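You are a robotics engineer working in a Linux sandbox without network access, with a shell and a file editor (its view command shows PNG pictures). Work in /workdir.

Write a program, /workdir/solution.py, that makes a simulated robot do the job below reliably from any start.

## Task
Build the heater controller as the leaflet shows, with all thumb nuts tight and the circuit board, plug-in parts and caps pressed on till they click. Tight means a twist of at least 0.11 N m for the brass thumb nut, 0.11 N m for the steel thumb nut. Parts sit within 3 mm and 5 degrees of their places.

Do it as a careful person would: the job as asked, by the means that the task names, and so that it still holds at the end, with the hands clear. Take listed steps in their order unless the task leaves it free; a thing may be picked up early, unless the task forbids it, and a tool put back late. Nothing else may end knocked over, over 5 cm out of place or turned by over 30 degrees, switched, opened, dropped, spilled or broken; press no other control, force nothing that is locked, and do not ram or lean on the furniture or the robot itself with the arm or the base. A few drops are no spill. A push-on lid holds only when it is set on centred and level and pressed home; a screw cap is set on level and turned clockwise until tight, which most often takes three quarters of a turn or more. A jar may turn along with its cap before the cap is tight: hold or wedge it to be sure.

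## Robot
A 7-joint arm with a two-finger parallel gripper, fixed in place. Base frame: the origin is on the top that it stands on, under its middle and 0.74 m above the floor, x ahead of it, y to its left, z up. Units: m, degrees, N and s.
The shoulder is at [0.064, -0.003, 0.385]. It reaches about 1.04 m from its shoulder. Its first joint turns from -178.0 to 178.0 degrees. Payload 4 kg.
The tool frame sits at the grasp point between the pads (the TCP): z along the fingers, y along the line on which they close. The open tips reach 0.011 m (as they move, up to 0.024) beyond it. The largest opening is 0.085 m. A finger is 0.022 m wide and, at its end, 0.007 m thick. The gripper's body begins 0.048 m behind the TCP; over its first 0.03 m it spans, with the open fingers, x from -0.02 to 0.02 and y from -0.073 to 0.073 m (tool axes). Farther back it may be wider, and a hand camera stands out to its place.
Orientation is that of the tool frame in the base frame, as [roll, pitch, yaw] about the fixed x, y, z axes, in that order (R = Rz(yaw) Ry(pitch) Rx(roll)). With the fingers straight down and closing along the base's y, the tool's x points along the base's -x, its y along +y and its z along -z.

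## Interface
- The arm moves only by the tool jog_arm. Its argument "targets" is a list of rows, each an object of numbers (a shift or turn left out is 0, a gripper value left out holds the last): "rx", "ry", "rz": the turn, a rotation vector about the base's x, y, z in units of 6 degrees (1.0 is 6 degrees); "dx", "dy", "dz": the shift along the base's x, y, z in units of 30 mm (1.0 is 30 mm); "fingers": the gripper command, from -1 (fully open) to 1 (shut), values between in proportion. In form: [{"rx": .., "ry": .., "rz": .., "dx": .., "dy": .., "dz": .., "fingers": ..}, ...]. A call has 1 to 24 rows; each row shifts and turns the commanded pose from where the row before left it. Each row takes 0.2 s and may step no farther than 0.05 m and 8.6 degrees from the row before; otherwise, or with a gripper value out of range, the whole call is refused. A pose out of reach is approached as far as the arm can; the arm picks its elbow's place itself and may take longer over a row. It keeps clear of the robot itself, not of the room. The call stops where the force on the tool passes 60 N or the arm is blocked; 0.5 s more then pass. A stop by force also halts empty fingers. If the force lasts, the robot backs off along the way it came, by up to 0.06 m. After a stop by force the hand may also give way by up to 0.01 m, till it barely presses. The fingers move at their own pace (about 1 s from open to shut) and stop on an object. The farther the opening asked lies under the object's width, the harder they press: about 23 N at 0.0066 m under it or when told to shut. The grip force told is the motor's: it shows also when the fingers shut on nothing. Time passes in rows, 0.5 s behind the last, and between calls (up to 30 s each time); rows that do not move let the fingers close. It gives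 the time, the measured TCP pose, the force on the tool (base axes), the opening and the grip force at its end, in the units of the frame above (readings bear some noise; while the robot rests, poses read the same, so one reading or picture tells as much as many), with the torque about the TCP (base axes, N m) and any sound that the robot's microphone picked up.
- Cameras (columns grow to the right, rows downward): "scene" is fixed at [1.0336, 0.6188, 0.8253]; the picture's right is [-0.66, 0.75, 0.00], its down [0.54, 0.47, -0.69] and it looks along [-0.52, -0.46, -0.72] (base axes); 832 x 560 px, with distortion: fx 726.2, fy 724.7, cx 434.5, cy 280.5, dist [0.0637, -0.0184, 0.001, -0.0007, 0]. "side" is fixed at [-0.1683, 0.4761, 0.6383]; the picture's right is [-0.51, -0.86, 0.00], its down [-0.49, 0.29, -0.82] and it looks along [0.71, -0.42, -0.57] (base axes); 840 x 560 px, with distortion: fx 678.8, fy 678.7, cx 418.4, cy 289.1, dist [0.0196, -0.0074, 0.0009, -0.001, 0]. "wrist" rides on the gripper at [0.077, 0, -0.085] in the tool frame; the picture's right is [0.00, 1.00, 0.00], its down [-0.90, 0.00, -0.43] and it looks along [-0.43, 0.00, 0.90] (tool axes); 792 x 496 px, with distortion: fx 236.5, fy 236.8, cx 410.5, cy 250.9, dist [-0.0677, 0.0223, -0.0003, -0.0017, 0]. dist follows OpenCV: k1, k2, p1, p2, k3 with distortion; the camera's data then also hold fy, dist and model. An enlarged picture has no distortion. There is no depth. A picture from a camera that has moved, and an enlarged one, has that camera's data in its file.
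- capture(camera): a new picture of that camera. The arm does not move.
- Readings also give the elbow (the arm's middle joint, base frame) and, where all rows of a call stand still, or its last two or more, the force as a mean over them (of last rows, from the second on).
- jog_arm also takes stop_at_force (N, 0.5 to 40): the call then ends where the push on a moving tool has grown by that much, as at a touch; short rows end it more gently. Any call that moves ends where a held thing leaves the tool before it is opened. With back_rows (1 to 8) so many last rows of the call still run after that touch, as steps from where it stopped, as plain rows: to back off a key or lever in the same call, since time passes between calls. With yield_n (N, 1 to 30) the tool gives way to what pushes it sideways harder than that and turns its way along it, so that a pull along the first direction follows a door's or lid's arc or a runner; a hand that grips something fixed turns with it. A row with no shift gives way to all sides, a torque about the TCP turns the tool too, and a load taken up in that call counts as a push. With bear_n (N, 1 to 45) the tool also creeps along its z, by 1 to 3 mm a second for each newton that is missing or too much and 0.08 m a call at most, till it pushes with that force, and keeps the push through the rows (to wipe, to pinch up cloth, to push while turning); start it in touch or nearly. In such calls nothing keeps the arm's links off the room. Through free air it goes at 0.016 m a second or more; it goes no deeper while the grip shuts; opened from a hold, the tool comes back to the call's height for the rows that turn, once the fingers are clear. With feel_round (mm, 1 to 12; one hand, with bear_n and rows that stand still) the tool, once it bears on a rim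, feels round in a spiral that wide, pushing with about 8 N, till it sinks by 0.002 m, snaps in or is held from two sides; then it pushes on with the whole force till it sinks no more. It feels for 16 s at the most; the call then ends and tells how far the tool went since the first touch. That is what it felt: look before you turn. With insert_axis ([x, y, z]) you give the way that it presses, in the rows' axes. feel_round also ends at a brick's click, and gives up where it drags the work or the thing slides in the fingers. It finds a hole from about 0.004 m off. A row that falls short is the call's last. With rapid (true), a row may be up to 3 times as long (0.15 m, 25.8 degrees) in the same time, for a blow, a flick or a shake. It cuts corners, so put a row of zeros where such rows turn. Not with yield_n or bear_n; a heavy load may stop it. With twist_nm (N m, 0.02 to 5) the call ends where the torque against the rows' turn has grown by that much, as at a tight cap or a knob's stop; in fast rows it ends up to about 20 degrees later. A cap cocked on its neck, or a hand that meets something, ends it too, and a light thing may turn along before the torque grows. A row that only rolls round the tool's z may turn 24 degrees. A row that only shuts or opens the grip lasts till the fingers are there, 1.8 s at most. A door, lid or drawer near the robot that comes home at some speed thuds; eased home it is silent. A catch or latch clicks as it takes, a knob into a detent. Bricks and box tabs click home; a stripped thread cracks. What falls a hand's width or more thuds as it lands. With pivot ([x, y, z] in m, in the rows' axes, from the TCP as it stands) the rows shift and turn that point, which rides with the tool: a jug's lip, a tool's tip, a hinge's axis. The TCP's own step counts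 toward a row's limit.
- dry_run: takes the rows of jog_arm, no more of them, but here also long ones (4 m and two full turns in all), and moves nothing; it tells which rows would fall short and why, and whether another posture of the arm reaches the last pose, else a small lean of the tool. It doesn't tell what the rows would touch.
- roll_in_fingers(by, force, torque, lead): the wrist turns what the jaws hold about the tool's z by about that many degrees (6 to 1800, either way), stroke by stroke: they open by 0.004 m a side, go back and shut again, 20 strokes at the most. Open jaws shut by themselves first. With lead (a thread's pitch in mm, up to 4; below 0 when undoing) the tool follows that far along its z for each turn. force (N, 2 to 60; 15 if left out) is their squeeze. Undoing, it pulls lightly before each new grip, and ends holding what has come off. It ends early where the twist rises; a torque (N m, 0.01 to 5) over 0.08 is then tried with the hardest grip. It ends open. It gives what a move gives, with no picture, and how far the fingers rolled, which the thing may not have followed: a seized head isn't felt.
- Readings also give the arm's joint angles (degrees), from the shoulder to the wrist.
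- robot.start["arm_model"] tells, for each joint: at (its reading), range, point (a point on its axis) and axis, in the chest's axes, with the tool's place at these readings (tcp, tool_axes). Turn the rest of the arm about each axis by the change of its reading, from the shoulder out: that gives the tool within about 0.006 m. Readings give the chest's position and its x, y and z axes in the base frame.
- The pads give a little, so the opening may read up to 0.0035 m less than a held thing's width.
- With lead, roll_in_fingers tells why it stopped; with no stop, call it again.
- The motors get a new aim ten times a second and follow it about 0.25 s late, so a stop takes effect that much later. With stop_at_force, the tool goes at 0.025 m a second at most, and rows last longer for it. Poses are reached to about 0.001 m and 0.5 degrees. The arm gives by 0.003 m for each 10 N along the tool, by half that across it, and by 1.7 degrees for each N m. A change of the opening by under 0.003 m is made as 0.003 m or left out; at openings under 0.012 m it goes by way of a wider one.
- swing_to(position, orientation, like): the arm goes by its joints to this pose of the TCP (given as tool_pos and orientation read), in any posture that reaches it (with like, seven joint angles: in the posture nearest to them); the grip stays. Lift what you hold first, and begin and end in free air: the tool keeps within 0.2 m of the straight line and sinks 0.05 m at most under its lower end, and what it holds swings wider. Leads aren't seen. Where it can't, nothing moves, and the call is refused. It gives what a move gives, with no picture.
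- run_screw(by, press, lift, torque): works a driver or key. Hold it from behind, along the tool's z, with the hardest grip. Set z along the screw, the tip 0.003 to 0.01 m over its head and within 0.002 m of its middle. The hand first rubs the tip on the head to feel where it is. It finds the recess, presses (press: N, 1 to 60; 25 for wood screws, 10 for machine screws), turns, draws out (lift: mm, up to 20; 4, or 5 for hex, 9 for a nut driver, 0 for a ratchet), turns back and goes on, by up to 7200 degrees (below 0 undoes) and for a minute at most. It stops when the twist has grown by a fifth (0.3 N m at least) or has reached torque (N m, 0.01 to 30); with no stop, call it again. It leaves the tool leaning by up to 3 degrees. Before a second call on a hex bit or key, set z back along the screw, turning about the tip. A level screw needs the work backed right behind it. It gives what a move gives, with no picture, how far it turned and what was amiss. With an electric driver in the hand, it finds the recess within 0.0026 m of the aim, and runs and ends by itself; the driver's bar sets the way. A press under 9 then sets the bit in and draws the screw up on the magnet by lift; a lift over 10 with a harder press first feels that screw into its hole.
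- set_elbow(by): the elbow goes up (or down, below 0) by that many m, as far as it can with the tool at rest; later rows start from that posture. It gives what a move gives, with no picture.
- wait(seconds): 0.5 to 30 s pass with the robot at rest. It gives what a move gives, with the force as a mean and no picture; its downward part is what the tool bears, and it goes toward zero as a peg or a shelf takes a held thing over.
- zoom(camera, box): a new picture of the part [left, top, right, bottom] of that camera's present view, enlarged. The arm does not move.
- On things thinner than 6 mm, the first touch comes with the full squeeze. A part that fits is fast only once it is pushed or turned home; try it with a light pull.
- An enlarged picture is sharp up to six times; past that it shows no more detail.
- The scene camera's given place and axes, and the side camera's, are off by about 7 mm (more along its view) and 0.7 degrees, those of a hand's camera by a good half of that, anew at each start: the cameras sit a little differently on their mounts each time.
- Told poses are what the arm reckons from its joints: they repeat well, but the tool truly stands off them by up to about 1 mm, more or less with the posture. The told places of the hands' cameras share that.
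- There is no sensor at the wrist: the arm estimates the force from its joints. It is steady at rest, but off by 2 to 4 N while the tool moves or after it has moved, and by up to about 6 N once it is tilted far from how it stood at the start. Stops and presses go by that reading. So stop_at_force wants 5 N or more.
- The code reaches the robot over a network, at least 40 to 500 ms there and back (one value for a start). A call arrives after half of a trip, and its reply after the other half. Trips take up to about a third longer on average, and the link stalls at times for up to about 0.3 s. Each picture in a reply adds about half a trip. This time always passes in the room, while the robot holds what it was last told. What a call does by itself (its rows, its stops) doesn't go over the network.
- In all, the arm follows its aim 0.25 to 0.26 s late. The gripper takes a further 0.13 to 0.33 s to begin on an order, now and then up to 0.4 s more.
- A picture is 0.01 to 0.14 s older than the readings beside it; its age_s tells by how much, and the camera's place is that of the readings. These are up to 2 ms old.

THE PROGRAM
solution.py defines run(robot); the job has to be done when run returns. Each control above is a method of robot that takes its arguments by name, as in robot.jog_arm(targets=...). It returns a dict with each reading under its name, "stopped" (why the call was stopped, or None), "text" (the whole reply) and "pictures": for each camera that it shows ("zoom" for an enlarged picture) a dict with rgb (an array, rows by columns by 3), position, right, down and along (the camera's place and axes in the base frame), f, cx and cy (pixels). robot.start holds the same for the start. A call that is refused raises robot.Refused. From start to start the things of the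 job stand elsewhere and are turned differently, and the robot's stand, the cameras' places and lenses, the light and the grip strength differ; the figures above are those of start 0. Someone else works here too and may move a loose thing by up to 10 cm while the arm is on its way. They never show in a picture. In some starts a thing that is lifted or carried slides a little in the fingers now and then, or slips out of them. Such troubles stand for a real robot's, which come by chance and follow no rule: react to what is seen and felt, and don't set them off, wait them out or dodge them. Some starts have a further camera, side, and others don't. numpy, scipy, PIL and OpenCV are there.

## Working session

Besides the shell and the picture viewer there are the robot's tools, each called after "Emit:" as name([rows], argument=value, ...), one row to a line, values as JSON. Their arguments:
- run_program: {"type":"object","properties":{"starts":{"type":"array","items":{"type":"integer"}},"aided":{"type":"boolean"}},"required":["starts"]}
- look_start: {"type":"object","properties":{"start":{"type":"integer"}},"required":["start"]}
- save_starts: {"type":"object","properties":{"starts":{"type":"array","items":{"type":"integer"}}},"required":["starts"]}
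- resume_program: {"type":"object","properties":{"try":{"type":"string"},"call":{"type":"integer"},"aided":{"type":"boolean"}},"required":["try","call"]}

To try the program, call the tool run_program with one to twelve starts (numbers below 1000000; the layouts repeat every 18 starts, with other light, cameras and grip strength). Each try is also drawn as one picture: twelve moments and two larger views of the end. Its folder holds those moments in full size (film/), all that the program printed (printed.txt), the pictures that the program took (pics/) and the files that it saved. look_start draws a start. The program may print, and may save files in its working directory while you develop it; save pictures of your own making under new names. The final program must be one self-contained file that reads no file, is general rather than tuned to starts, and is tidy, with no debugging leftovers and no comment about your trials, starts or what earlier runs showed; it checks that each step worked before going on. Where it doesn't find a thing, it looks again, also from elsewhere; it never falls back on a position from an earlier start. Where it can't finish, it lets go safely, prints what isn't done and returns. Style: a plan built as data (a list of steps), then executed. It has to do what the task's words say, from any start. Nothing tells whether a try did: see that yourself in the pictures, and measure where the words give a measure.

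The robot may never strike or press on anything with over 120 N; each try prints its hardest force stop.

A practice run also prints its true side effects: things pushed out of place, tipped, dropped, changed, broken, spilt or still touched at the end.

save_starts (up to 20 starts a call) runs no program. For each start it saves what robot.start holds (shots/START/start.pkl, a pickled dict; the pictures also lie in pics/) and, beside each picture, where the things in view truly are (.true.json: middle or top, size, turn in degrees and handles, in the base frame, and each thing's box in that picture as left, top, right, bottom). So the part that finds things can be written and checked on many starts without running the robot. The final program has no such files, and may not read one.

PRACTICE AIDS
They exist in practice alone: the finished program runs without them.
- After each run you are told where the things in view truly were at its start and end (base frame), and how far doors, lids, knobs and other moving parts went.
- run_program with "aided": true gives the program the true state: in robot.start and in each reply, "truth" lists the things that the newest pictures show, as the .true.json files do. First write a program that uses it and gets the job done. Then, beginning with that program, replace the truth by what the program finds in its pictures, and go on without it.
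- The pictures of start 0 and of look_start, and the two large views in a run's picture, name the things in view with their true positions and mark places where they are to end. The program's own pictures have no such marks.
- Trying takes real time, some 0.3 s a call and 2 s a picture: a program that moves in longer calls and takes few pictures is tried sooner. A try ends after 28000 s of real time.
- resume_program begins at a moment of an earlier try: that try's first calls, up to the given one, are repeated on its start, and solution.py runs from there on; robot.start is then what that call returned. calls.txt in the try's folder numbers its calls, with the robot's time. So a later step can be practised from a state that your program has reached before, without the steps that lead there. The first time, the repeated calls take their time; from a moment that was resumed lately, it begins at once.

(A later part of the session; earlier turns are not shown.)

```bash
cd /workdir; cat /tmp/meas.py; ls runs/029_start124 runs/029_start125 2>&1 | head -20; python3 - <<'E'
from PIL import Image, ImageDraw
S=[124,126,127,128,129,130,131]
W=Image.new('RGB',(640*3,400*3))
for i,s in enumerate(S):
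    im=Image.open(f'/workdir/runs/029_start{s}/film.png').crop((640,600,1280,1000)); ImageDraw.Draw(im).text((5,385),str(s),fill=(255,0,0)); W.paste(im,(640*(i%3),400*(i//3)))
W.save('/tmp/ends.png')
E
```

```text
import numpy as np, sys
# order: sink, relay, silver, black, vent, vent, lid, brass, brass, board, red, blue, yellow, purple, steel, steel  (x y z yaw)
NOM=[(50,0,24,180),(50,0,40,180),(0,-62,43,360),(0,62,43,360),None,None,(0,0,76,360),None,None,(-30,-20,31,360),(1.5,-20,42,180),(-19.5,-20,42,180),(-40.5,-20,42,180),(-61.5,-20,42,180),None,None]
def check(name,rows):
    rows=np.array(rows,float).reshape(16,4); P=rows[:,:3]*1000
    yaw=np.radians(rows[6,3]-180); R=np.array([[np.cos(yaw),-np.sin(yaw)],[np.sin(yaw),np.cos(yaw)]])
    mid=(P[14,:2]+P[15,:2])/2; L=(P[:,:2]-mid)@R
    alt={2:[(0,62,43)],3:[(0,-62,43)],4:[(90,0,43),(-90,0,43)],5:[(90,0,43),(-90,0,43)],7:[(50,24,56),(50,-24,56)],8:[(50,24,56),(50,-24,56)],14:[(89,59,76),(-89,-59,76)],15:[(89,59,76),(-89,-59,76)]}
    worst=0;wa=0
    for i in range(16):
        c=alt.get(i) or [NOM[i][:3]]
        worst=max(worst,min(np.linalg.norm(np.r_[L[i],P[i,2]]-np.array(k)) for k in c))
        if i in (7,8,14,15): continue
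        per=NOM[i][3] if NOM[i] else 180; off=0 if NOM[i] else 90
        wa=max(wa,abs((rows[i,3]-rows[6,3]-off+per/2)%per-per/2))
    print(name,'worst %.1f mm, %.0f deg'%(worst,wa))
for line in sys.stdin:
    k,*v=line.split(); check(k,[float(x) for x in v])
ls: cannot access 'runs/029_start125': No such file or directory
runs/029_start124:
calls.txt
film
film.png
pics
printed.txt
solution.py
```

View /tmp/ends.png

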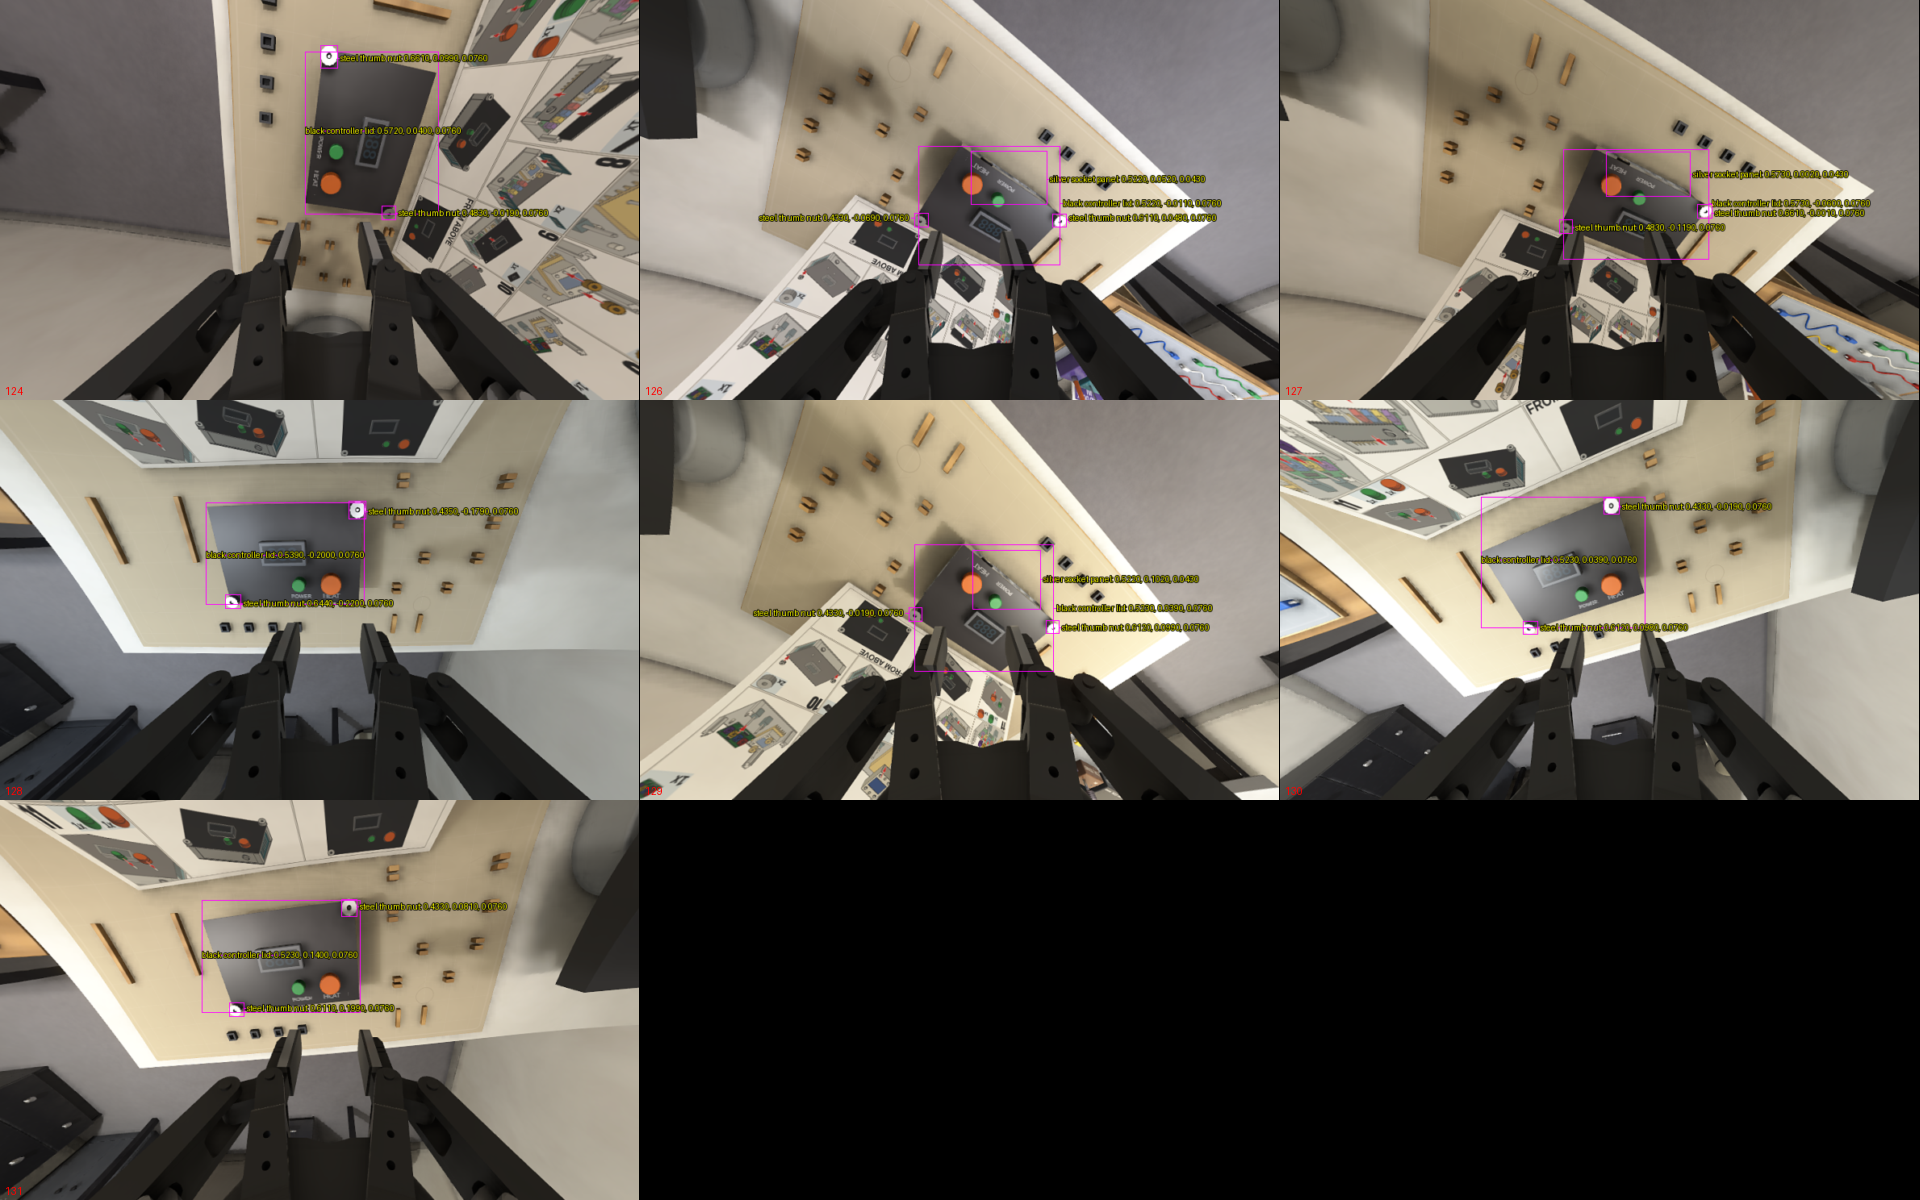

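```bash
cd /workdir; python3 /tmp/meas.py <<'E'
124 .623 .04 .024 -180 .623 .04 .04 0 .572 .102 .043 -180 .572 -.022 .043 180 .663 .04 .043 -90 .482 .04 .043 90 .572 .04 .076 180 .622 .064 .056 0 .622 .016 .056 0 .542 .02 .031 180 .574 .02 .042 179 .553 .02 .042 180 .532 .02 .042 180 .511 .02 .042 -180 .483 -.019 .076 0 .661 .099 .076 0
126 .572 -.011 .024 -1 .572 -.011 .04 179 .522 .052 .043 180 .522 -.073 .043 180 .612 -.011 .043 -90 .432 -.01 .043 90 .522 -.011 .076 180 .572 -.035 .056 0 .572 .013 .056 0 .492 -.03 .031 180 .524 -.031 .042 0 .503 -.031 .042 0 .482 -.03 .042 180 .461 -.03 .042 180 .611 .048 .076 0 .433 -.069 .076 0
127 .623 -.06 .024 180 .622 -.06 .04 0 .573 .002 .043 180 .573 -.122 .043 180 .662 -.06 .043 90 .482 -.06 .043 90 .573 -.06 .076 -180 .622 -.084 .056 0 .622 -.036 .056 0 .542 -.08 .031 180 .574 -.08 .042 1 .553 -.08 .042 179 .532 -.08 .042 -180 .511 -.08 .042 0 .661 -.001 .076 0 .483 -.119 .076 0
128 .576 -.235 .024 -45 .575 -.234 .04 135 .584 -.155 .043 135 .496 -.244 .043 135 .604 -.263 .043 -135 .476 -.136 .043 45 .539 -.2 .076 135 .592 -.218 .056 0 .558 -.252 .056 0 .504 -.192 .031 135 .526 -.215 .042 -45 .512 -.2 .042 135 .497 -.185 .042 135 .482 -.17 .042 -45 .644 -.22 .076 0 .435 -.179 .076 0
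129 .572 .04 .024 -180 .573 .04 .04 0 .522 .102 .043 180 .522 -.022 .043 180 .612 .04 .043 90 .432 .04 .043 90 .523 .039 .076 -180 .572 .064 .056 0 .572 .016 .056 0 .492 .02 .031 -180 .524 .02 .042 180 .503 .02 .042 0 .482 .02 .042 0 .461 .02 .042 -180 .433 -.019 .076 0 .612 .099 .076 0
130 .573 .039 .024 180 .573 .039 .04 180 .523 .102 .043 180 .522 -.022 .043 180 .613 .039 .043 90 .433 .04 .043 -90 .523 .039 .076 180 .573 .064 .056 0 .572 .016 .056 0 .492 .02 .031 180 .524 .02 .042 1 .503 .02 .042 0 .482 .02 .042 0 .461 .02 .042 -1 .612 .098 .076 0 .433 -.019 .076 0
131 .572 .14 .024 0 .573 .141 .04 180 .523 .203 .043 180 .522 .078 .043 -180 .612 .14 .043 90 .432 .14 .043 -90 .523 .14 .076 -180 .572 .164 .056 0 .572 .116 .056 0 .492 .12 .031 180 .524 .12 .042 0 .503 .12 .042 180 .482 .12 .042 -1 .461 .12 .042 -1 .611 .199 .076 0 .433 .081 .076 0
E
head -c 1500 runs/029_start124/calls.txt; echo; grep -c . runs/029_start124/calls.txt; grep -n "roll_in" runs/029_start124/calls.txt | cut -c1-220 | head -20
```

```text
124 worst 1.0 mm, 1 deg
126 worst 0.7 mm, 1 deg
127 worst 1.0 mm, 1 deg
128 worst 1.2 mm, 0 deg
129 worst 1.1 mm, 0 deg
130 worst 0.7 mm, 1 deg
131 worst 1.4 mm, 1 deg
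1 1.9 s jog_arm
2 2.0 s zoom
3 2.2 s zoom
4 4.5 s swing_to
5 6.5 s swing_to
6 6.6 s zoom
7 6.8 s zoom
8 7.0 s zoom
9 9.8 s swing_to
10 10.0 s zoom
11 10.1 s zoom
12 10.3 s zoom
13 18.1 s swing_to
14 18.2 s zoom
15 18.4 s zoom
16 18.6 s zoom
17 24.8 s swing_to
18 24.9 s zoom
19 25.1 s zoom
20 25.2 s zoom
21 33.4 s swing_to
22 33.5 s zoom
23 33.7 s zoom
24 33.9 s zoom
25 34.3 s zoom
26 40.6 s jog_arm
27 43.2 s swing_to
28 43.3 s zoom
29 45.4 s swing_to
30 45.6 s zoom
31 48.3 s swing_to
32 48.4 s zoom
33 49.9 s swing_to
34 50.0 s zoom
35 52.3 s swing_to
36 52.4 s zoom
37 54.6 s swing_to
38 54.8 s zoom
39 57.5 s swing_to
40 57.6 s zoom
41 59.0 s swing_to
42 59.2 s zoom
43 90.0 s jog_arm
44 92.7 s swing_to
45 95.3 s swing_to
46 95.5 s zoom
47 103.3 s swing_to
48 103.3 s zoom
49 106.3 s jog_arm
50 112.0 s swing_to
51 117.6 s swing_to
52 117.8 s zoom
53 119.0 s jog_arm
54 120.6 s jog_arm
55 122.6 s jog_arm
56 127.0 s jog_arm
57 127.1 s zoom
58 129.7 s swing_to
59 132.0 s swing_to
60 134.1 s swing_to
61 135.1 s jog_arm
62 135.2 s zoom
63 135.4 s zoom
64 135.6 s zoom
65 136.2 s zoom
66 138.3 s jog_arm
67 138.4 s zoom
68 138.6 s zoom
69 138.8 s zoom
70 139.2 s zoom
71 143.7 s jog_arm
72 144.7 s jog_arm
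73 146.1 s jog_arm
74 146.2 s zoom
75 147.8 s jog_arm
76 153.5 s swing_to
77 154.5 s jog_arm
78 154.7 s zoom
79 154.8 s zoom
80 155.0 s zoom
81 157.4 s jog_arm
82 159.0 s swing_to
83 160.6 s swing_to
84 160.7 s zoom
85 169.2 s swing_to
86 169.3 s zoom
87 171.3 s jog_arm
88 178.9 s swing_
1047
150:150 330.5 s roll_in_fingers
152:152 393.0 s roll_in_fingers
154:154 445.5 s roll_in_fingers
156:156 458.4 s roll_in_fingers
218:218 646.5 s roll_in_fingers
220:220 709.5 s roll_in_fingers
222:222 761.3 s roll_in_fingers
224:224 774.6 s roll_in_fingers
894:894 1900.3 s roll_in_fingers
896:896 1972.7 s roll_in_fingers
898:898 2024.2 s roll_in_fingers
900:900 2037.4 s roll_in_fingers
959:959 2215.8 s roll_in_fingers
961:961 2276.3 s roll_in_fingers
963:963 2329.8 s roll_in_fingers
965:965 2343.6 s roll_in_fingers
```

Emit:
run_program(starts=[132,133,134,135,136,137,138,139])

```text
start 132: the program ran to its end; ended at 2593 s after 1031 calls; force stops 0; side effects: none; picture: runs/030_start132/film.png
truly, at the start (base frame, m): gold heat sink middle [0.86, -0.367, 0.017], turned 72.0 degrees; white relay middle [0.819, -0.239, 0.021], turned 111.0 degrees; silver socket panel middle [0.343, -0.062, 0.036], turned 135.0 degrees; black mains panel middle [0.303, -0.103, 0.036], turned 135.0 degrees; teal vent panel middle [0.433, -0.001, 0.036], turned 135.0 degrees; teal vent panel middle [0.368, -0.01, 0.036], turned 135.0 degrees; black controller lid middle [0.683, -0.392, 0.027], turned 135.0 degrees; brass thumb nut middle [0.462, 0.132, 0.017], turned 41.0 degrees; brass thumb nut middle [0.288, 0.069, 0.008], turned -133.0 degrees; green circuit board middle [0.496, 0.041, 0.024], turned 135.0 degrees; red fuse middle [0.726, -0.294, 0.018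], turned -23.0 degrees; blue timer module middle [0.597, -0.097, 0.018], turned -144.0 degrees; yellow capacitor middle [0.697, -0.236, 0.018], turned -169.0 degrees; purple sensor module middle [0.771, -0.337, 0.018], turned -171.0 degrees; steel thumb nut middle [0.622, -0.131, 0.017], turned 113.0 degrees; steel thumb nut middle [0.425, -0.066, 0.017], turned 175.0 degrees
truly, at the end (base frame, m): gold heat sink middle [0.574, -0.235, 0.024], turned 135.0 degrees; white relay middle [0.574, -0.235, 0.04], turned -45.0 degrees; silver socket panel middle [0.583, -0.155, 0.043], turned 135.0 degrees; black mains panel middle [0.495, -0.243, 0.043], turned 135.0 degrees; teal vent panel middle [0.476, -0.136, 0.043], turned 45.0 degrees; teal vent panel middle [0.602, -0.264, 0.043], turned -135.0 degrees; black controller lid middle [0.539, -0.2, 0.076], turned 135.0 degrees; brass thumb nut middle [0.591, -0.218, 0.056], turned -96.0 degrees; brass thumb nut middle [0.557, -0.252, 0.056], turned -23.0 degrees; green circuit board middle [0.504, -0.192, 0.031], turned 135.0 degrees; red fuse middle [0.526, -0.215, 0.042], turned 135.0 degrees; blue timer module middle [0.511, -0.2, 0.042], turned 135.0 degrees; yellow capacitor middle [0.496, -0.185, 0.042], turned 135.0 degrees; purple sensor module middle [0.481, -0.17, 0.042], turned -44.0 degrees; steel thumb nut middle [0.644, -0.221, 0.076], turned -10.0 degrees; steel thumb nut middle [0.434, -0.178, 0.076], turned -145.0 degrees
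Trouble: the heat sink has slipped out.
Trouble: the arm was stopped on its way (the held thing left the tool; the commanded pose is now the measured one).
The heater controller is built.

start 133: the program ran to its end; ended at 2701 s after 1020 calls; force stops 0; side effects: none; picture: runs/030_start133/film.png
truly, at the start (base frame, m): gold heat sink middle [0.861, 0.235, 0.017], turned -125.0 degrees; white relay middle [0.747, 0.215, 0.021], turned -180.0 degrees; silver socket panel middle [0.287, 0.049, 0.036], turned -180.0 degrees; black mains panel middle [0.287, -0.009, 0.036], turned -180.0 degrees; teal vent panel middle [0.307, 0.156, 0.036], turned -180.0 degrees; teal vent panel middle [0.267, 0.103, 0.036], turned -180.0 degrees; black controller lid middle [0.76, 0.055, 0.027], turned -180.0 degrees; brass thumb nut middle [0.196, 0.299, 0.006], turned 68.0 degrees; brass thumb nut middle [0.445, 0.213, 0.017], turned 158.0 degrees; green circuit board middle [0.322, 0.23, 0.024], turned -180.0 degrees; red fuse middle [0.676, 0.157, 0.018], turned -123.0 degrees; blue timer module middle [0.627, 0.285, 0.018], turned 103.0 degrees; yellow capacitor middle [0.494, 0.182, 0.018], turned -8.0 degrees; purple sensor module middle [0.892, 0.155, 0.01], turned 0.0 degrees; steel thumb nut middle [0.5, 0.281, 0.017], turned -179.0 degrees; steel thumb nut middle [0.197, 0.16, 0.017], turned 126.0 degrees
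truly, at the end (base frame, m): gold heat sink middle [0.573, 0.09, 0.024], turned -180.0 degrees; white relay middle [0.572, 0.089, 0.04], turned -180.0 degrees; silver socket panel middle [0.523, 0.152, 0.043], turned 180.0 degrees; black mains panel middle [0.522, 0.027, 0.043], turned -180.0 degrees; teal vent panel middle [0.613, 0.089, 0.043], turned -90.0 degrees; teal vent panel middle [0.432, 0.09, 0.043], turned -90.0 degrees; black controller lid middle [0.522, 0.089, 0.076], turned -180.0 degrees; brass thumb nut middle [0.572, 0.114, 0.056], turned 64.0 degrees; brass thumb nut middle [0.572, 0.066, 0.056], turned 24.0 degrees; green circuit board middle [0.492, 0.069, 0.031], turned -180.0 degrees; red fuse middle [0.524, 0.07, 0.042], turned -179.0 degrees; blue timer module middle [0.503, 0.069, 0.042], turned -179.0 degrees; yellow capacitor middle [0.482, 0.069, 0.042], turned 0.0 degrees; purple sensor module middle [0.461, 0.069, 0.042], turned -179.0 degrees; steel thumb nut middle [0.611, 0.149, 0.076], turned 30.0 degrees; steel thumb nut middle [0.433, 0.03, 0.076], turned 169.0 degrees
Trouble: the red plug was not gripped.
The heater controller is built.

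start 134: the program ran to its end; ended at 2895 s after 1034 calls; force stops 0; side effects: none; picture: runs/030_start134/film.png
truly, at the start (base frame, m): gold heat sink middle [0.872, 0.214, 0.017], turned 171.0 degrees; white relay middle [0.716, 0.129, 0.021], turned 52.0 degrees; silver socket panel middle [0.287, -0.001, 0.036], turned 180.0 degrees; black mains panel middle [0.287, -0.059, 0.036], turned 180.0 degrees; teal vent panel middle [0.307, 0.106, 0.036], turned 180.0 degrees; teal vent panel middle [0.267, 0.053, 0.036], turned 180.0 degrees; black controller lid middle [0.76, 0.005, 0.027], turned 180.0 degrees; brass thumb nut middle [0.399, 0.231, 0.017], turned 142.0 degrees; brass thumb nut middle [0.184, 0.233, 0.017], turned -32.0 degrees; green circuit board middle [0.322, 0.18, 0.024], turned 180.0 degrees; red fuse middle [0.536, 0.231, 0.018], turned 0.0 degrees; blue timer module middle [0.693, 0.218, 0.018], turned 151.0 degrees; yellow capacitor middle [0.61, 0.127, 0.018], turned -177.0 degrees; purple sensor module middle [0.55, 0.194, 0.018], turned -77.0 degrees; steel thumb nut middle [0.153, 0.19, 0.008], turned -81.0 degrees; steel thumb nut middle [0.247, 0.253, 0.008], turned 175.0 degrees
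truly, at the end (base frame, m): gold heat sink middle [0.573, 0.04, 0.024], turned 180.0 degrees; white relay middle [0.573, 0.04, 0.04], turned 180.0 degrees; silver socket panel middle [0.523, 0.103, 0.043], turned 180.0 degrees; black mains panel middle [0.522, -0.022, 0.043], turned 180.0 degrees; teal vent panel middle [0.613, 0.04, 0.043], turned 90.0 degrees; teal vent panel middle [0.433, 0.04, 0.043], turned 90.0 degrees; black controller lid middle [0.523, 0.04, 0.076], turned 180.0 degrees; brass thumb nut middle [0.573, 0.016, 0.056], turned 97.0 degrees; brass thumb nut middle [0.573, 0.064, 0.056], turned 129.0 degrees; green circuit board middle [0.493, 0.02, 0.031], turned 180.0 degrees; red fuse middle [0.524, 0.02, 0.042], turned 179.0 degrees; blue timer module middle [0.503, 0.02, 0.042], turned -1.0 degrees; yellow capacitor middle [0.482, 0.02, 0.042], turned 179.0 degrees; purple sensor module middle [0.461, 0.02, 0.042], turned -1.0 degrees; steel thumb nut middle [0.434, -0.019, 0.076], turned 138.0 degrees; steel thumb nut middle [0.612, 0.099, 0.076], turned 122.0 degrees
The heater controller is built.

start 135: the program ran to its end; ended at 2793 s after 1069 calls; force stops 0; side effects: none; picture: runs/030_start135/film.png
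truly, at the start (base frame, m): gold heat sink middle [0.658, -0.634, 0.017], turned -180.0 degrees; white relay middle [0.599, -0.515, 0.021], turned -32.0 degrees; silver socket panel middle [0.131, -0.345, 0.036], turned 135.0 degrees; black mains panel middle [0.09, -0.386, 0.036], turned 135.0 degrees; teal vent panel middle [0.221, -0.284, 0.036], turned 135.0 degrees; teal vent panel middle [0.155, -0.293, 0.036], turned 135.0 degrees; black controller lid middle [0.47, -0.675, 0.027], turned 135.0 degrees; brass thumb nut middle [0.013, -0.306, 0.017], turned 117.0 degrees; brass thumb nut middle [0.036, -0.246, 0.008], turned 44.0 degrees; green circuit board middle [0.284, -0.242, 0.024], turned 135.0 degrees; red fuse middle [0.526, -0.534, 0.018], turned -144.0 degrees; blue timer module middle [0.379, -0.339, 0.018], turned -75.0 degrees; yellow capacitor middle [0.466, -0.466, 0.018], turned -16.0 degrees; purple sensor module middle [0.571, -0.427, 0.007], turned 85.0 degrees; steel thumb nut middle [0.348, -0.376, 0.017], turned -164.0 degrees; steel thumb nut middle [0.273, -0.124, 0.008], turned 130.0 degrees
truly, at the end (base frame, m): gold heat sink middle [0.363, -0.516, 0.024], turned -45.0 degrees; white relay middle [0.363, -0.517, 0.04], turned -45.0 degrees; silver socket panel middle [0.372, -0.438, 0.043], turned 135.0 degrees; black mains panel middle [0.283, -0.526, 0.043], turned 135.0 degrees; teal vent panel middle [0.263, -0.419, 0.043], turned 45.0 degrees; teal vent panel middle [0.391, -0.546, 0.043], turned -135.0 degrees; black controller lid middle [0.327, -0.481, 0.076], turned 135.0 degrees; brass thumb nut middle [0.38, -0.5, 0.056], turned 48.0 degrees; brass thumb nut middle [0.346, -0.534, 0.056], turned -169.0 degrees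; green circuit board middle [0.292, -0.475, 0.031], turned 135.0 degrees; red fuse middle [0.314, -0.497, 0.042], turned -45.0 degrees; blue timer module middle [0.299, -0.483, 0.042], turned 135.0 degrees; yellow capacitor middle [0.284, -0.468, 0.042], turned 135.0 degrees; purple sensor module middle [0.269, -0.453, 0.042], turned 135.0 degrees; steel thumb nut middle [0.432, -0.502, 0.076], turned 92.0 degrees; steel thumb nut middle [0.222, -0.461, 0.076], turned -60.0 degrees
The heater controller is built.

start 136: the program ran to its end; ended at 2466 s after 1019 calls; force stops 0; side effects: none; picture: runs/030_start136/film.png
truly, at the start (base frame, m): gold heat sink middle [0.801, -0.372, 0.017], turned -90.0 degrees; white relay middle [0.674, -0.354, 0.021], turned -174.0 degrees; silver socket panel middle [0.273, -0.133, 0.036], turned 135.0 degrees; black mains panel middle [0.232, -0.174, 0.036], turned 135.0 degrees; teal vent panel middle [0.363, -0.071, 0.036], turned 135.0 degrees; teal vent panel middle [0.297, -0.081, 0.036], turned 135.0 degrees; black controller lid middle [0.612, -0.463, 0.027], turned 135.0 degrees; brass thumb nut middle [0.507, -0.166, 0.017], turned 9.0 degrees; brass thumb nut middle [0.51, -0.019, 0.008], turned -43.0 degrees; green circuit board middle [0.426, -0.03, 0.024], turned 135.0 degrees; red fuse middle [0.714, -0.296, 0.018], turned 129.0 degrees; blue timer module middle [0.602, -0.271, 0.018], turned -145.0 degrees; yellow capacitor middle [0.628, -0.307, 0.018], turned -125.0 degrees; purple sensor module middle [0.574, -0.195, 0.018], turned -25.0 degrees; steel thumb nut middle [0.196, -0.204, 0.017], turned -84.0 degrees; steel thumb nut middle [0.26, 0.003, 0.017], turned 90.0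 degrees
truly, at the end (base frame, m): gold heat sink middle [0.504, -0.305, 0.024], turned -45.0 degrees; white relay middle [0.504, -0.305, 0.04], turned 135.0 degrees; silver socket panel middle [0.513, -0.226, 0.043], turned 135.0 degrees; black mains panel middle [0.425, -0.314, 0.043], turned 135.0 degrees; teal vent panel middle [0.532, -0.334, 0.043], turned -135.0 degrees; teal vent panel middle [0.405, -0.207, 0.043], turned 45.0 degrees; black controller lid middle [0.468, -0.271, 0.076], turned 135.0 degrees; brass thumb nut middle [0.521, -0.289, 0.056], turned 94.0 degrees; brass thumb nut middle [0.487, -0.323, 0.056], turned 20.0 degrees; green circuit board middle [0.433, -0.263, 0.031], turned 135.0 degrees; red fuse middle [0.455, -0.286, 0.042], turned 135.0 degrees; blue timer module middle [0.441, -0.271, 0.042], turned 135.0 degrees; yellow capacitor middle [0.426, -0.256, 0.042], turned 135.0 degrees; purple sensor module middle [0.411, -0.241, 0.042], turned -45.0 degrees; steel thumb nut middle [0.364, -0.249, 0.076], turned -9.0 degrees; steel thumb nut middle [0.573, -0.291, 0.076], turned 77.0 degrees
The heater controller is built.

start 137: the program ran to its end; ended at 2528 s after 1015 calls; force stops 0; side effects: none; picture: runs/030_start137/film.png
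truly, at the start (base frame, m): gold heat sink middle [0.547, -0.188, 0.015], turned -38.0 degrees; white relay middle [0.605, -0.089, 0.021], turned 68.0 degrees; silver socket panel middle [0.399, 0.413, 0.036], turned 90.0 degrees; black mains panel middle [0.341, 0.413, 0.036], turned 90.0 degrees; teal vent panel middle [0.506, 0.393, 0.036], turned 90.0 degrees; teal vent panel middle [0.453, 0.433, 0.036], turned 90.0 degrees; black controller lid middle [0.405, -0.06, 0.027], turned 90.0 degrees; brass thumb nut middle [0.652, 0.261, 0.008], turned -93.0 degrees; brass thumb nut middle [0.476, 0.521, 0.017], turned 17.0 degrees; green circuit board middle [0.58, 0.378, 0.024], turned 90.0 degrees; red fuse middle [0.654, 0.398, 0.009], turned 0.0 degrees; blue timer module middle [0.535, -0.029, 0.018], turned -142.0 degrees; yellow capacitor middle [0.637, 0.106, 0.018], turned 6.0 degrees; purple sensor module middle [0.543, 0.036, 0.018], turned -179.0 degrees; steel thumb nut middle [0.53, 0.247, 0.017], turned -178.0 degrees; steel thumb nut middle [0.282, 0.441, 0.017], turned 143.0 degrees
truly, at the end (base frame, m): gold heat sink middle [0.439, 0.127, 0.024], turned -91.0 degrees; white relay middle [0.439, 0.127, 0.04], turned 89.0 degrees; silver socket panel middle [0.502, 0.175, 0.043], turned 89.0 degrees; black mains panel middle [0.377, 0.178, 0.043], turned 89.0 degrees; teal vent panel middle [0.44, 0.267, 0.043], turned -1.0 degrees; teal vent panel middle [0.437, 0.087, 0.043], turned -1.0 degrees; black controller lid middle [0.44, 0.177, 0.076], turned 89.0 degrees; brass thumb nut middle [0.415, 0.127, 0.056], turned 141.0 degrees; brass thumb nut middle [0.463, 0.126, 0.056], turned -86.0 degrees; green circuit board middle [0.42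, 0.207, 0.031], turned 89.0 degrees; red fuse middle [0.419, 0.176, 0.042], turned 89.0 degrees; blue timer module middle [0.42, 0.197, 0.042], turned -91.0 degrees; yellow capacitor middle [0.42, 0.218, 0.042], turned -91.0 degrees; purple sensor module middle [0.42, 0.239, 0.042], turned 90.0 degrees; steel thumb nut middle [0.497, 0.087, 0.076], turned 161.0 degrees; steel thumb nut middle [0.381, 0.267, 0.076], turned 95.0 degrees
Trouble: the purple plug is no longer where it was.
The heater controller is built.

start 138: the program ran to its end; ended at 2454 s after 931 calls; force stops 0; side effects: none; picture: runs/030_start138/film.png
truly, at the start (base frame, m): gold heat sink middle [0.847, 0.295, 0.017], turned 55.0 degrees; white relay middle [0.753, 0.233, 0.021], turned -10.0 degrees; silver socket panel middle [0.287, 0.099, 0.036], turned -180.0 degrees; black mains panel middle [0.287, 0.041, 0.036], turned -180.0 degrees; teal vent panel middle [0.307, 0.206, 0.036], turned -180.0 degrees; teal vent panel middle [0.267, 0.153, 0.036], turned -180.0 degrees; black controller lid middle [0.76, 0.105, 0.027], turned -180.0 degrees; brass thumb nut middle [0.396, 0.2, 0.017], turned 137.0 degrees; brass thumb nut middle [0.251, 0.24, 0.017], turned 126.0 degrees; green circuit board middle [0.322, 0.28, 0.024], turned -180.0 degrees; red fuse middle [0.563, 0.244, 0.018], turned 113.0 degrees; blue timer module middle [0.713, 0.323, 0.018], turned -98.0 degrees; yellow capacitor middle [0.665, 0.328, 0.018], turned -14.0 degrees; purple sensor module middle [0.48, 0.257, 0.018], turned -105.0 degrees; steel thumb nut middle [0.552, 0.303, 0.017], turned 32.0 degrees; steel thumb nut middle [0.37, 0.15, 0.017], turned -158.0 degrees
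truly, at the end (base frame, m): gold heat sink middle [0.573, 0.14, 0.024], turned 0.0 degrees; white relay middle [0.572, 0.141, 0.04], turned -180.0 degrees; silver socket panel middle [0.522, 0.203, 0.043], turned -180.0 degrees; black mains panel middle [0.522, 0.078, 0.043], turned 180.0 degrees; teal vent panel middle [0.613, 0.14, 0.043], turned -90.0 degrees; teal vent panel middle [0.432, 0.14, 0.043], turned -90.0 degrees; black controller lid middle [0.523, 0.141, 0.076], turned -180.0 degrees; brass thumb nut middle [0.572, 0.164, 0.056], turned -23.0 degrees; brass thumb nut middle [0.572, 0.116, 0.056], turned -93.0 degrees; green circuit board middle [0.492, 0.12, 0.031], turned -180.0 degrees; red fuse middle [0.524, 0.12, 0.042], turned 0.0 degrees; blue timer module middle [0.503, 0.12, 0.042], turned -180.0 degrees; yellow capacitor middle [0.482, 0.12, 0.042], turned 0.0 degrees; purple sensor module middle [0.461, 0.12, 0.042], turned 0.0 degrees; steel thumb nut middle [0.433, 0.081, 0.076], turned -148.0 degrees; steel thumb nut middle [0.611, 0.2, 0.076], turned 20.0 degrees
The heater controller is built.

start 139: the program ran to its end; ended at 2814 s after 1127 calls; force stops 0; side effects: none; picture: runs/030_start139/film.png
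truly, at the start (base frame, m): gold heat sink middle [0.864, 0.281, 0.017], turned 57.0 degrees; white relay middle [0.668, 0.226, 0.021], turned -92.0 degrees; silver socket panel middle [0.287, 0.099, 0.036], turned -180.0 degrees; black mains panel middle [0.287, 0.041, 0.036], turned -180.0 degrees; teal vent panel middle [0.307, 0.206, 0.036], turned -180.0 degrees; teal vent panel middle [0.267, 0.153, 0.036], turned -180.0 degrees; black controller lid middle [0.76, 0.105, 0.027], turned -180.0 degrees; brass thumb nut middle [0.148, 0.139, 0.008], turned -100.0 degrees; brass thumb nut middle [0.204, 0.2, 0.017], turned -91.0 degrees; green circuit board middle [0.322, 0.28, 0.024], turned -180.0 degrees; red fuse middle [0.507, 0.296, 0.018], turned 101.0 degrees; blue timer module middle [0.652, 0.352, 0.007], turned 81.0 degrees; yellow capacitor middle [0.556, 0.32, 0.018], turned -166.0 degrees; purple sensor module middle [0.715, 0.316, 0.018], turned 90.0 degrees; steel thumb nut middle [0.429, 0.242, 0.017], turned -60.0 degrees; steel thumb nut middle [0.271, -0.006, 0.017], turned -132.0 degrees
truly, at the end (base frame, m): gold heat sink middle [0.573, 0.139, 0.024], turned 0.0 degrees; white relay middle [0.573, 0.139, 0.04], turned 0.0 degrees; silver socket panel middle [0.523, 0.202, 0.043], turned 180.0 degrees; black mains panel middle [0.523, 0.077, 0.043], turned 180.0 degrees; teal vent panel middle [0.613, 0.139, 0.043], turned -90.0 degrees; teal vent panel middle [0.433, 0.139, 0.043], turned -90.0 degrees; black controller lid middle [0.522, 0.139, 0.076], turned 180.0 degrees; brass thumb nut middle [0.572, 0.115, 0.056], turned -8.0 degrees; brass thumb nut middle [0.573, 0.163, 0.056], turned 144.0 degrees; green circuit board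 middle [0.492, 0.119, 0.031], turned 180.0 degrees; red fuse middle [0.524, 0.119, 0.042], turned 179.0 degrees; blue timer module middle [0.503, 0.119, 0.042], turned -1.0 degrees; yellow capacitor middle [0.482, 0.119, 0.042], turned 0.0 degrees; purple sensor module middle [0.461, 0.119, 0.042], turned -1.0 degrees; steel thumb nut middle [0.612, 0.198, 0.076], turned 19.0 degrees; steel thumb nut middle [0.433, 0.08, 0.076], turned -13.0 degrees
Trouble: the arm was stopped on its way (the held thing left the tool; the commanded pose is now the measured one).
Trouble: the arm was stopped on its way (the held thing left the tool; the commanded pose is now the measured one).
Trouble: the arm was stopped on its way (the held thing left the tool; the commanded pose is now the measured one).
The heater controller is built.
```

```bash
cd /workdir; md5sum solution.py runs/029_start124/solution.py runs/030_start139/solution.py; python3 /tmp/meas.py <<'E'
132 .574 -.235 .024 135 .574 -.235 .04 -45 .583 -.155 .043 135 .495 -.243 .043 135 .476 -.136 .043 45 .602 -.264 .043 -135 .539 -.2 .076 135 .591 -.218 .056 0 .557 -.252 .056 0 .504 -.192 .031 135 .526 -.215 .042 135 .511 -.2 .042 135 .496 -.185 .042 135 .481 -.17 .042 -44 .644 -.221 .076 0 .434 -.178 .076 0
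133 .573 .09 .024 -180 .572 .089 .04 -180 .523 .152 .043 180 .522 .027 .043 -180 .613 .089 .043 -90 .432 .09 .043 -90 .522 .089 .076 -180 .572 .114 .056 0 .572 .066 .056 0 .492 .069 .031 -180 .524 .07 .042 -179 .503 .069 .042 -179 .482 .069 .042 0 .461 .069 .042 -179 .611 .149 .076 0 .433 .03 .076 0
134 .573 .04 .024 180 .573 .04 .04 180 .523 .103 .043 180 .522 -.022 .043 180 .613 .04 .043 90 .433 .04 .043 90 .523 .04 .076 180 .573 .016 .056 0 .573 .064 .056 0 .493 .02 .031 180 .524 .02 .042 179 .503 .02 .042 -1 .482 .02 .042 179 .461 .02 .042 -1 .434 -.019 .076 0 .612 .099 .076 0
135 .363 -.516 .024 -45 .363 -.517 .04 -45 .372 -.438 .043 135 .283 -.526 .043 135 .263 -.419 .043 45 .391 -.546 .043 -135 .327 -.481 .076 135 .38 -.5 .056 0 .346 -.534 .056 0 .292 -.475 .031 135 .314 -.497 .042 -45 .299 -.483 .042 135 .284 -.468 .042 135 .269 -.453 .042 135 .432 -.502 .076 0 .222 -.461 .076 0
136 .504 -.305 .024 -45 .504 -.305 .04 135 .513 -.226 .043 135 .425 -.314 .043 135 .532 -.334 .043 -135 .405 -.207 .043 45 .468 -.271 .076 135 .521 -.289 .056 0 .487 -.323 .056 0 .433 -.263 .031 135 .455 -.286 .042 135 .441 -.271 .042 135 .426 -.256 .042 135 .411 -.241 .042 -45 .364 -.249 .076 0 .573 -.291 .076 0
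137 .439 .127 .024 -91 .439 .127 .04 89 .502 .175 .043 89 .377 .178 .043 89 .44 .267 .043 -1 .437 .087 .043 -1 .44 .177 .076 89 .415 .127 .056 0 .463 .126 .056 0 .42 .207 .031 89 .419 .176 .042 89 .42 .197 .042 -91 .42 .218 .042 -91 .42 .239 .042 90 .497 .087 .076 0 .381 .267 .076 0
138 .573 .14 .024 0 .572 .141 .04 -180 .522 .203 .043 -180 .522 .078 .043 180 .613 .14 .043 -90 .432 .14 .043 -90 .523 .141 .076 -180 .572 .164 .056 0 .572 .116 .056 0 .492 .12 .031 -180 .524 .12 .042 0 .503 .12 .042 -180 .482 .12 .042 0 .461 .12 .042 0 .433 .081 .076 0 .611 .2 .076 0
139 .573 .139 .024 0 .573 .139 .04 0 .523 .202 .043 180 .523 .077 .043 180 .613 .139 .043 -90 .433 .139 .043 -90 .522 .139 .076 180 .572 .115 .056 0 .573 .163 .056 0 .492 .119 .031 180 .524 .119 .042 179 .503 .119 .042 -1 .482 .119 .042 0 .461 .119 .042 -1 .612 .198 .076 0 .433 .08 .076 0
E
python3 - <<'E'
from PIL import Image, ImageDraw
S=range(132,140)
W=Image.new('RGB',(640*3,400*3))
for i,s in enumerate(S):
    im=Image.open(f'/workdir/runs/030_start{s}/film.png').crop((640,600,1280,1000)); ImageDraw.Draw(im).text((5,385),str(s),fill=(255,0,0)); W.paste(im,(640*(i%3),400*(i//3)))
W.save('/tmp/ends.png')
E
for d in runs/029_* runs/030_*; do echo "$d: $(grep -c Trouble $d/printed.txt) | $(tr '\n' ' ' < $d/printed.txt | sed 's/; the commanded pose is now the measured one//g')"; done
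```

```text
00720ea22e0b2019113dde1db3dfbda0  solution.py
00720ea22e0b2019113dde1db3dfbda0  runs/029_start124/solution.py
00720ea22e0b2019113dde1db3dfbda0  runs/030_start139/solution.py
132 worst 1.1 mm, 1 deg
133 worst 1.1 mm, 1 deg
134 worst 1.0 mm, 1 deg
135 worst 1.2 mm, 0 deg
136 worst 1.1 mm, 0 deg
137 worst 1.4 mm, 1 deg
138 worst 1.1 mm, 0 deg
139 worst 1.1 mm, 1 deg
runs/029_start124: 0 | The heater controller is built. 
runs/029_start126: 1 | Trouble: the blue plug has slipped out. The heater controller is built. 
runs/029_start127: 1 | Trouble: the yellow plug is no longer where it was. The heater controller is built. 
runs/029_start128: 2 | Trouble: the relay is no longer where it was. Trouble: the red plug is no longer where it was. The heater controller is built. 
runs/029_start129: 1 | Trouble: the place is out of reach. The heater controller is built. 
runs/029_start130: 1 | Trouble: the steel nut was not gripped. The heater controller is built. 
runs/029_start131: 2 | Trouble: the arm was stopped on its way (the held thing left the tool). Trouble: the yellow plug is no longer where it was. The heater controller is built. 
runs/030_start132: 2 | Trouble: the heat sink has slipped out. Trouble: the arm was stopped on its way (the held thing left the tool). The heater controller is built. 
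runs/030_start133: 1 | Trouble: the red plug was not gripped. The heater controller is built. 
runs/030_start134: 0 | The heater controller is built. 
runs/030_start135: 0 | The heater controller is built. 
runs/030_start136: 0 | The heater controller is built. 
runs/030_start137: 1 | Trouble: the purple plug is no longer where it was. The heater controller is built. 
runs/030_start138: 0 | The heater controller is built. 
runs/030_start139: 3 | Trouble: the arm was stopped on its way (the held thing left the tool). Trouble: the arm was stopped on its way (the held thing left the tool). Trouble: the arm was stopped on its way (the held thing left the tool). The heater controller is built. 
```

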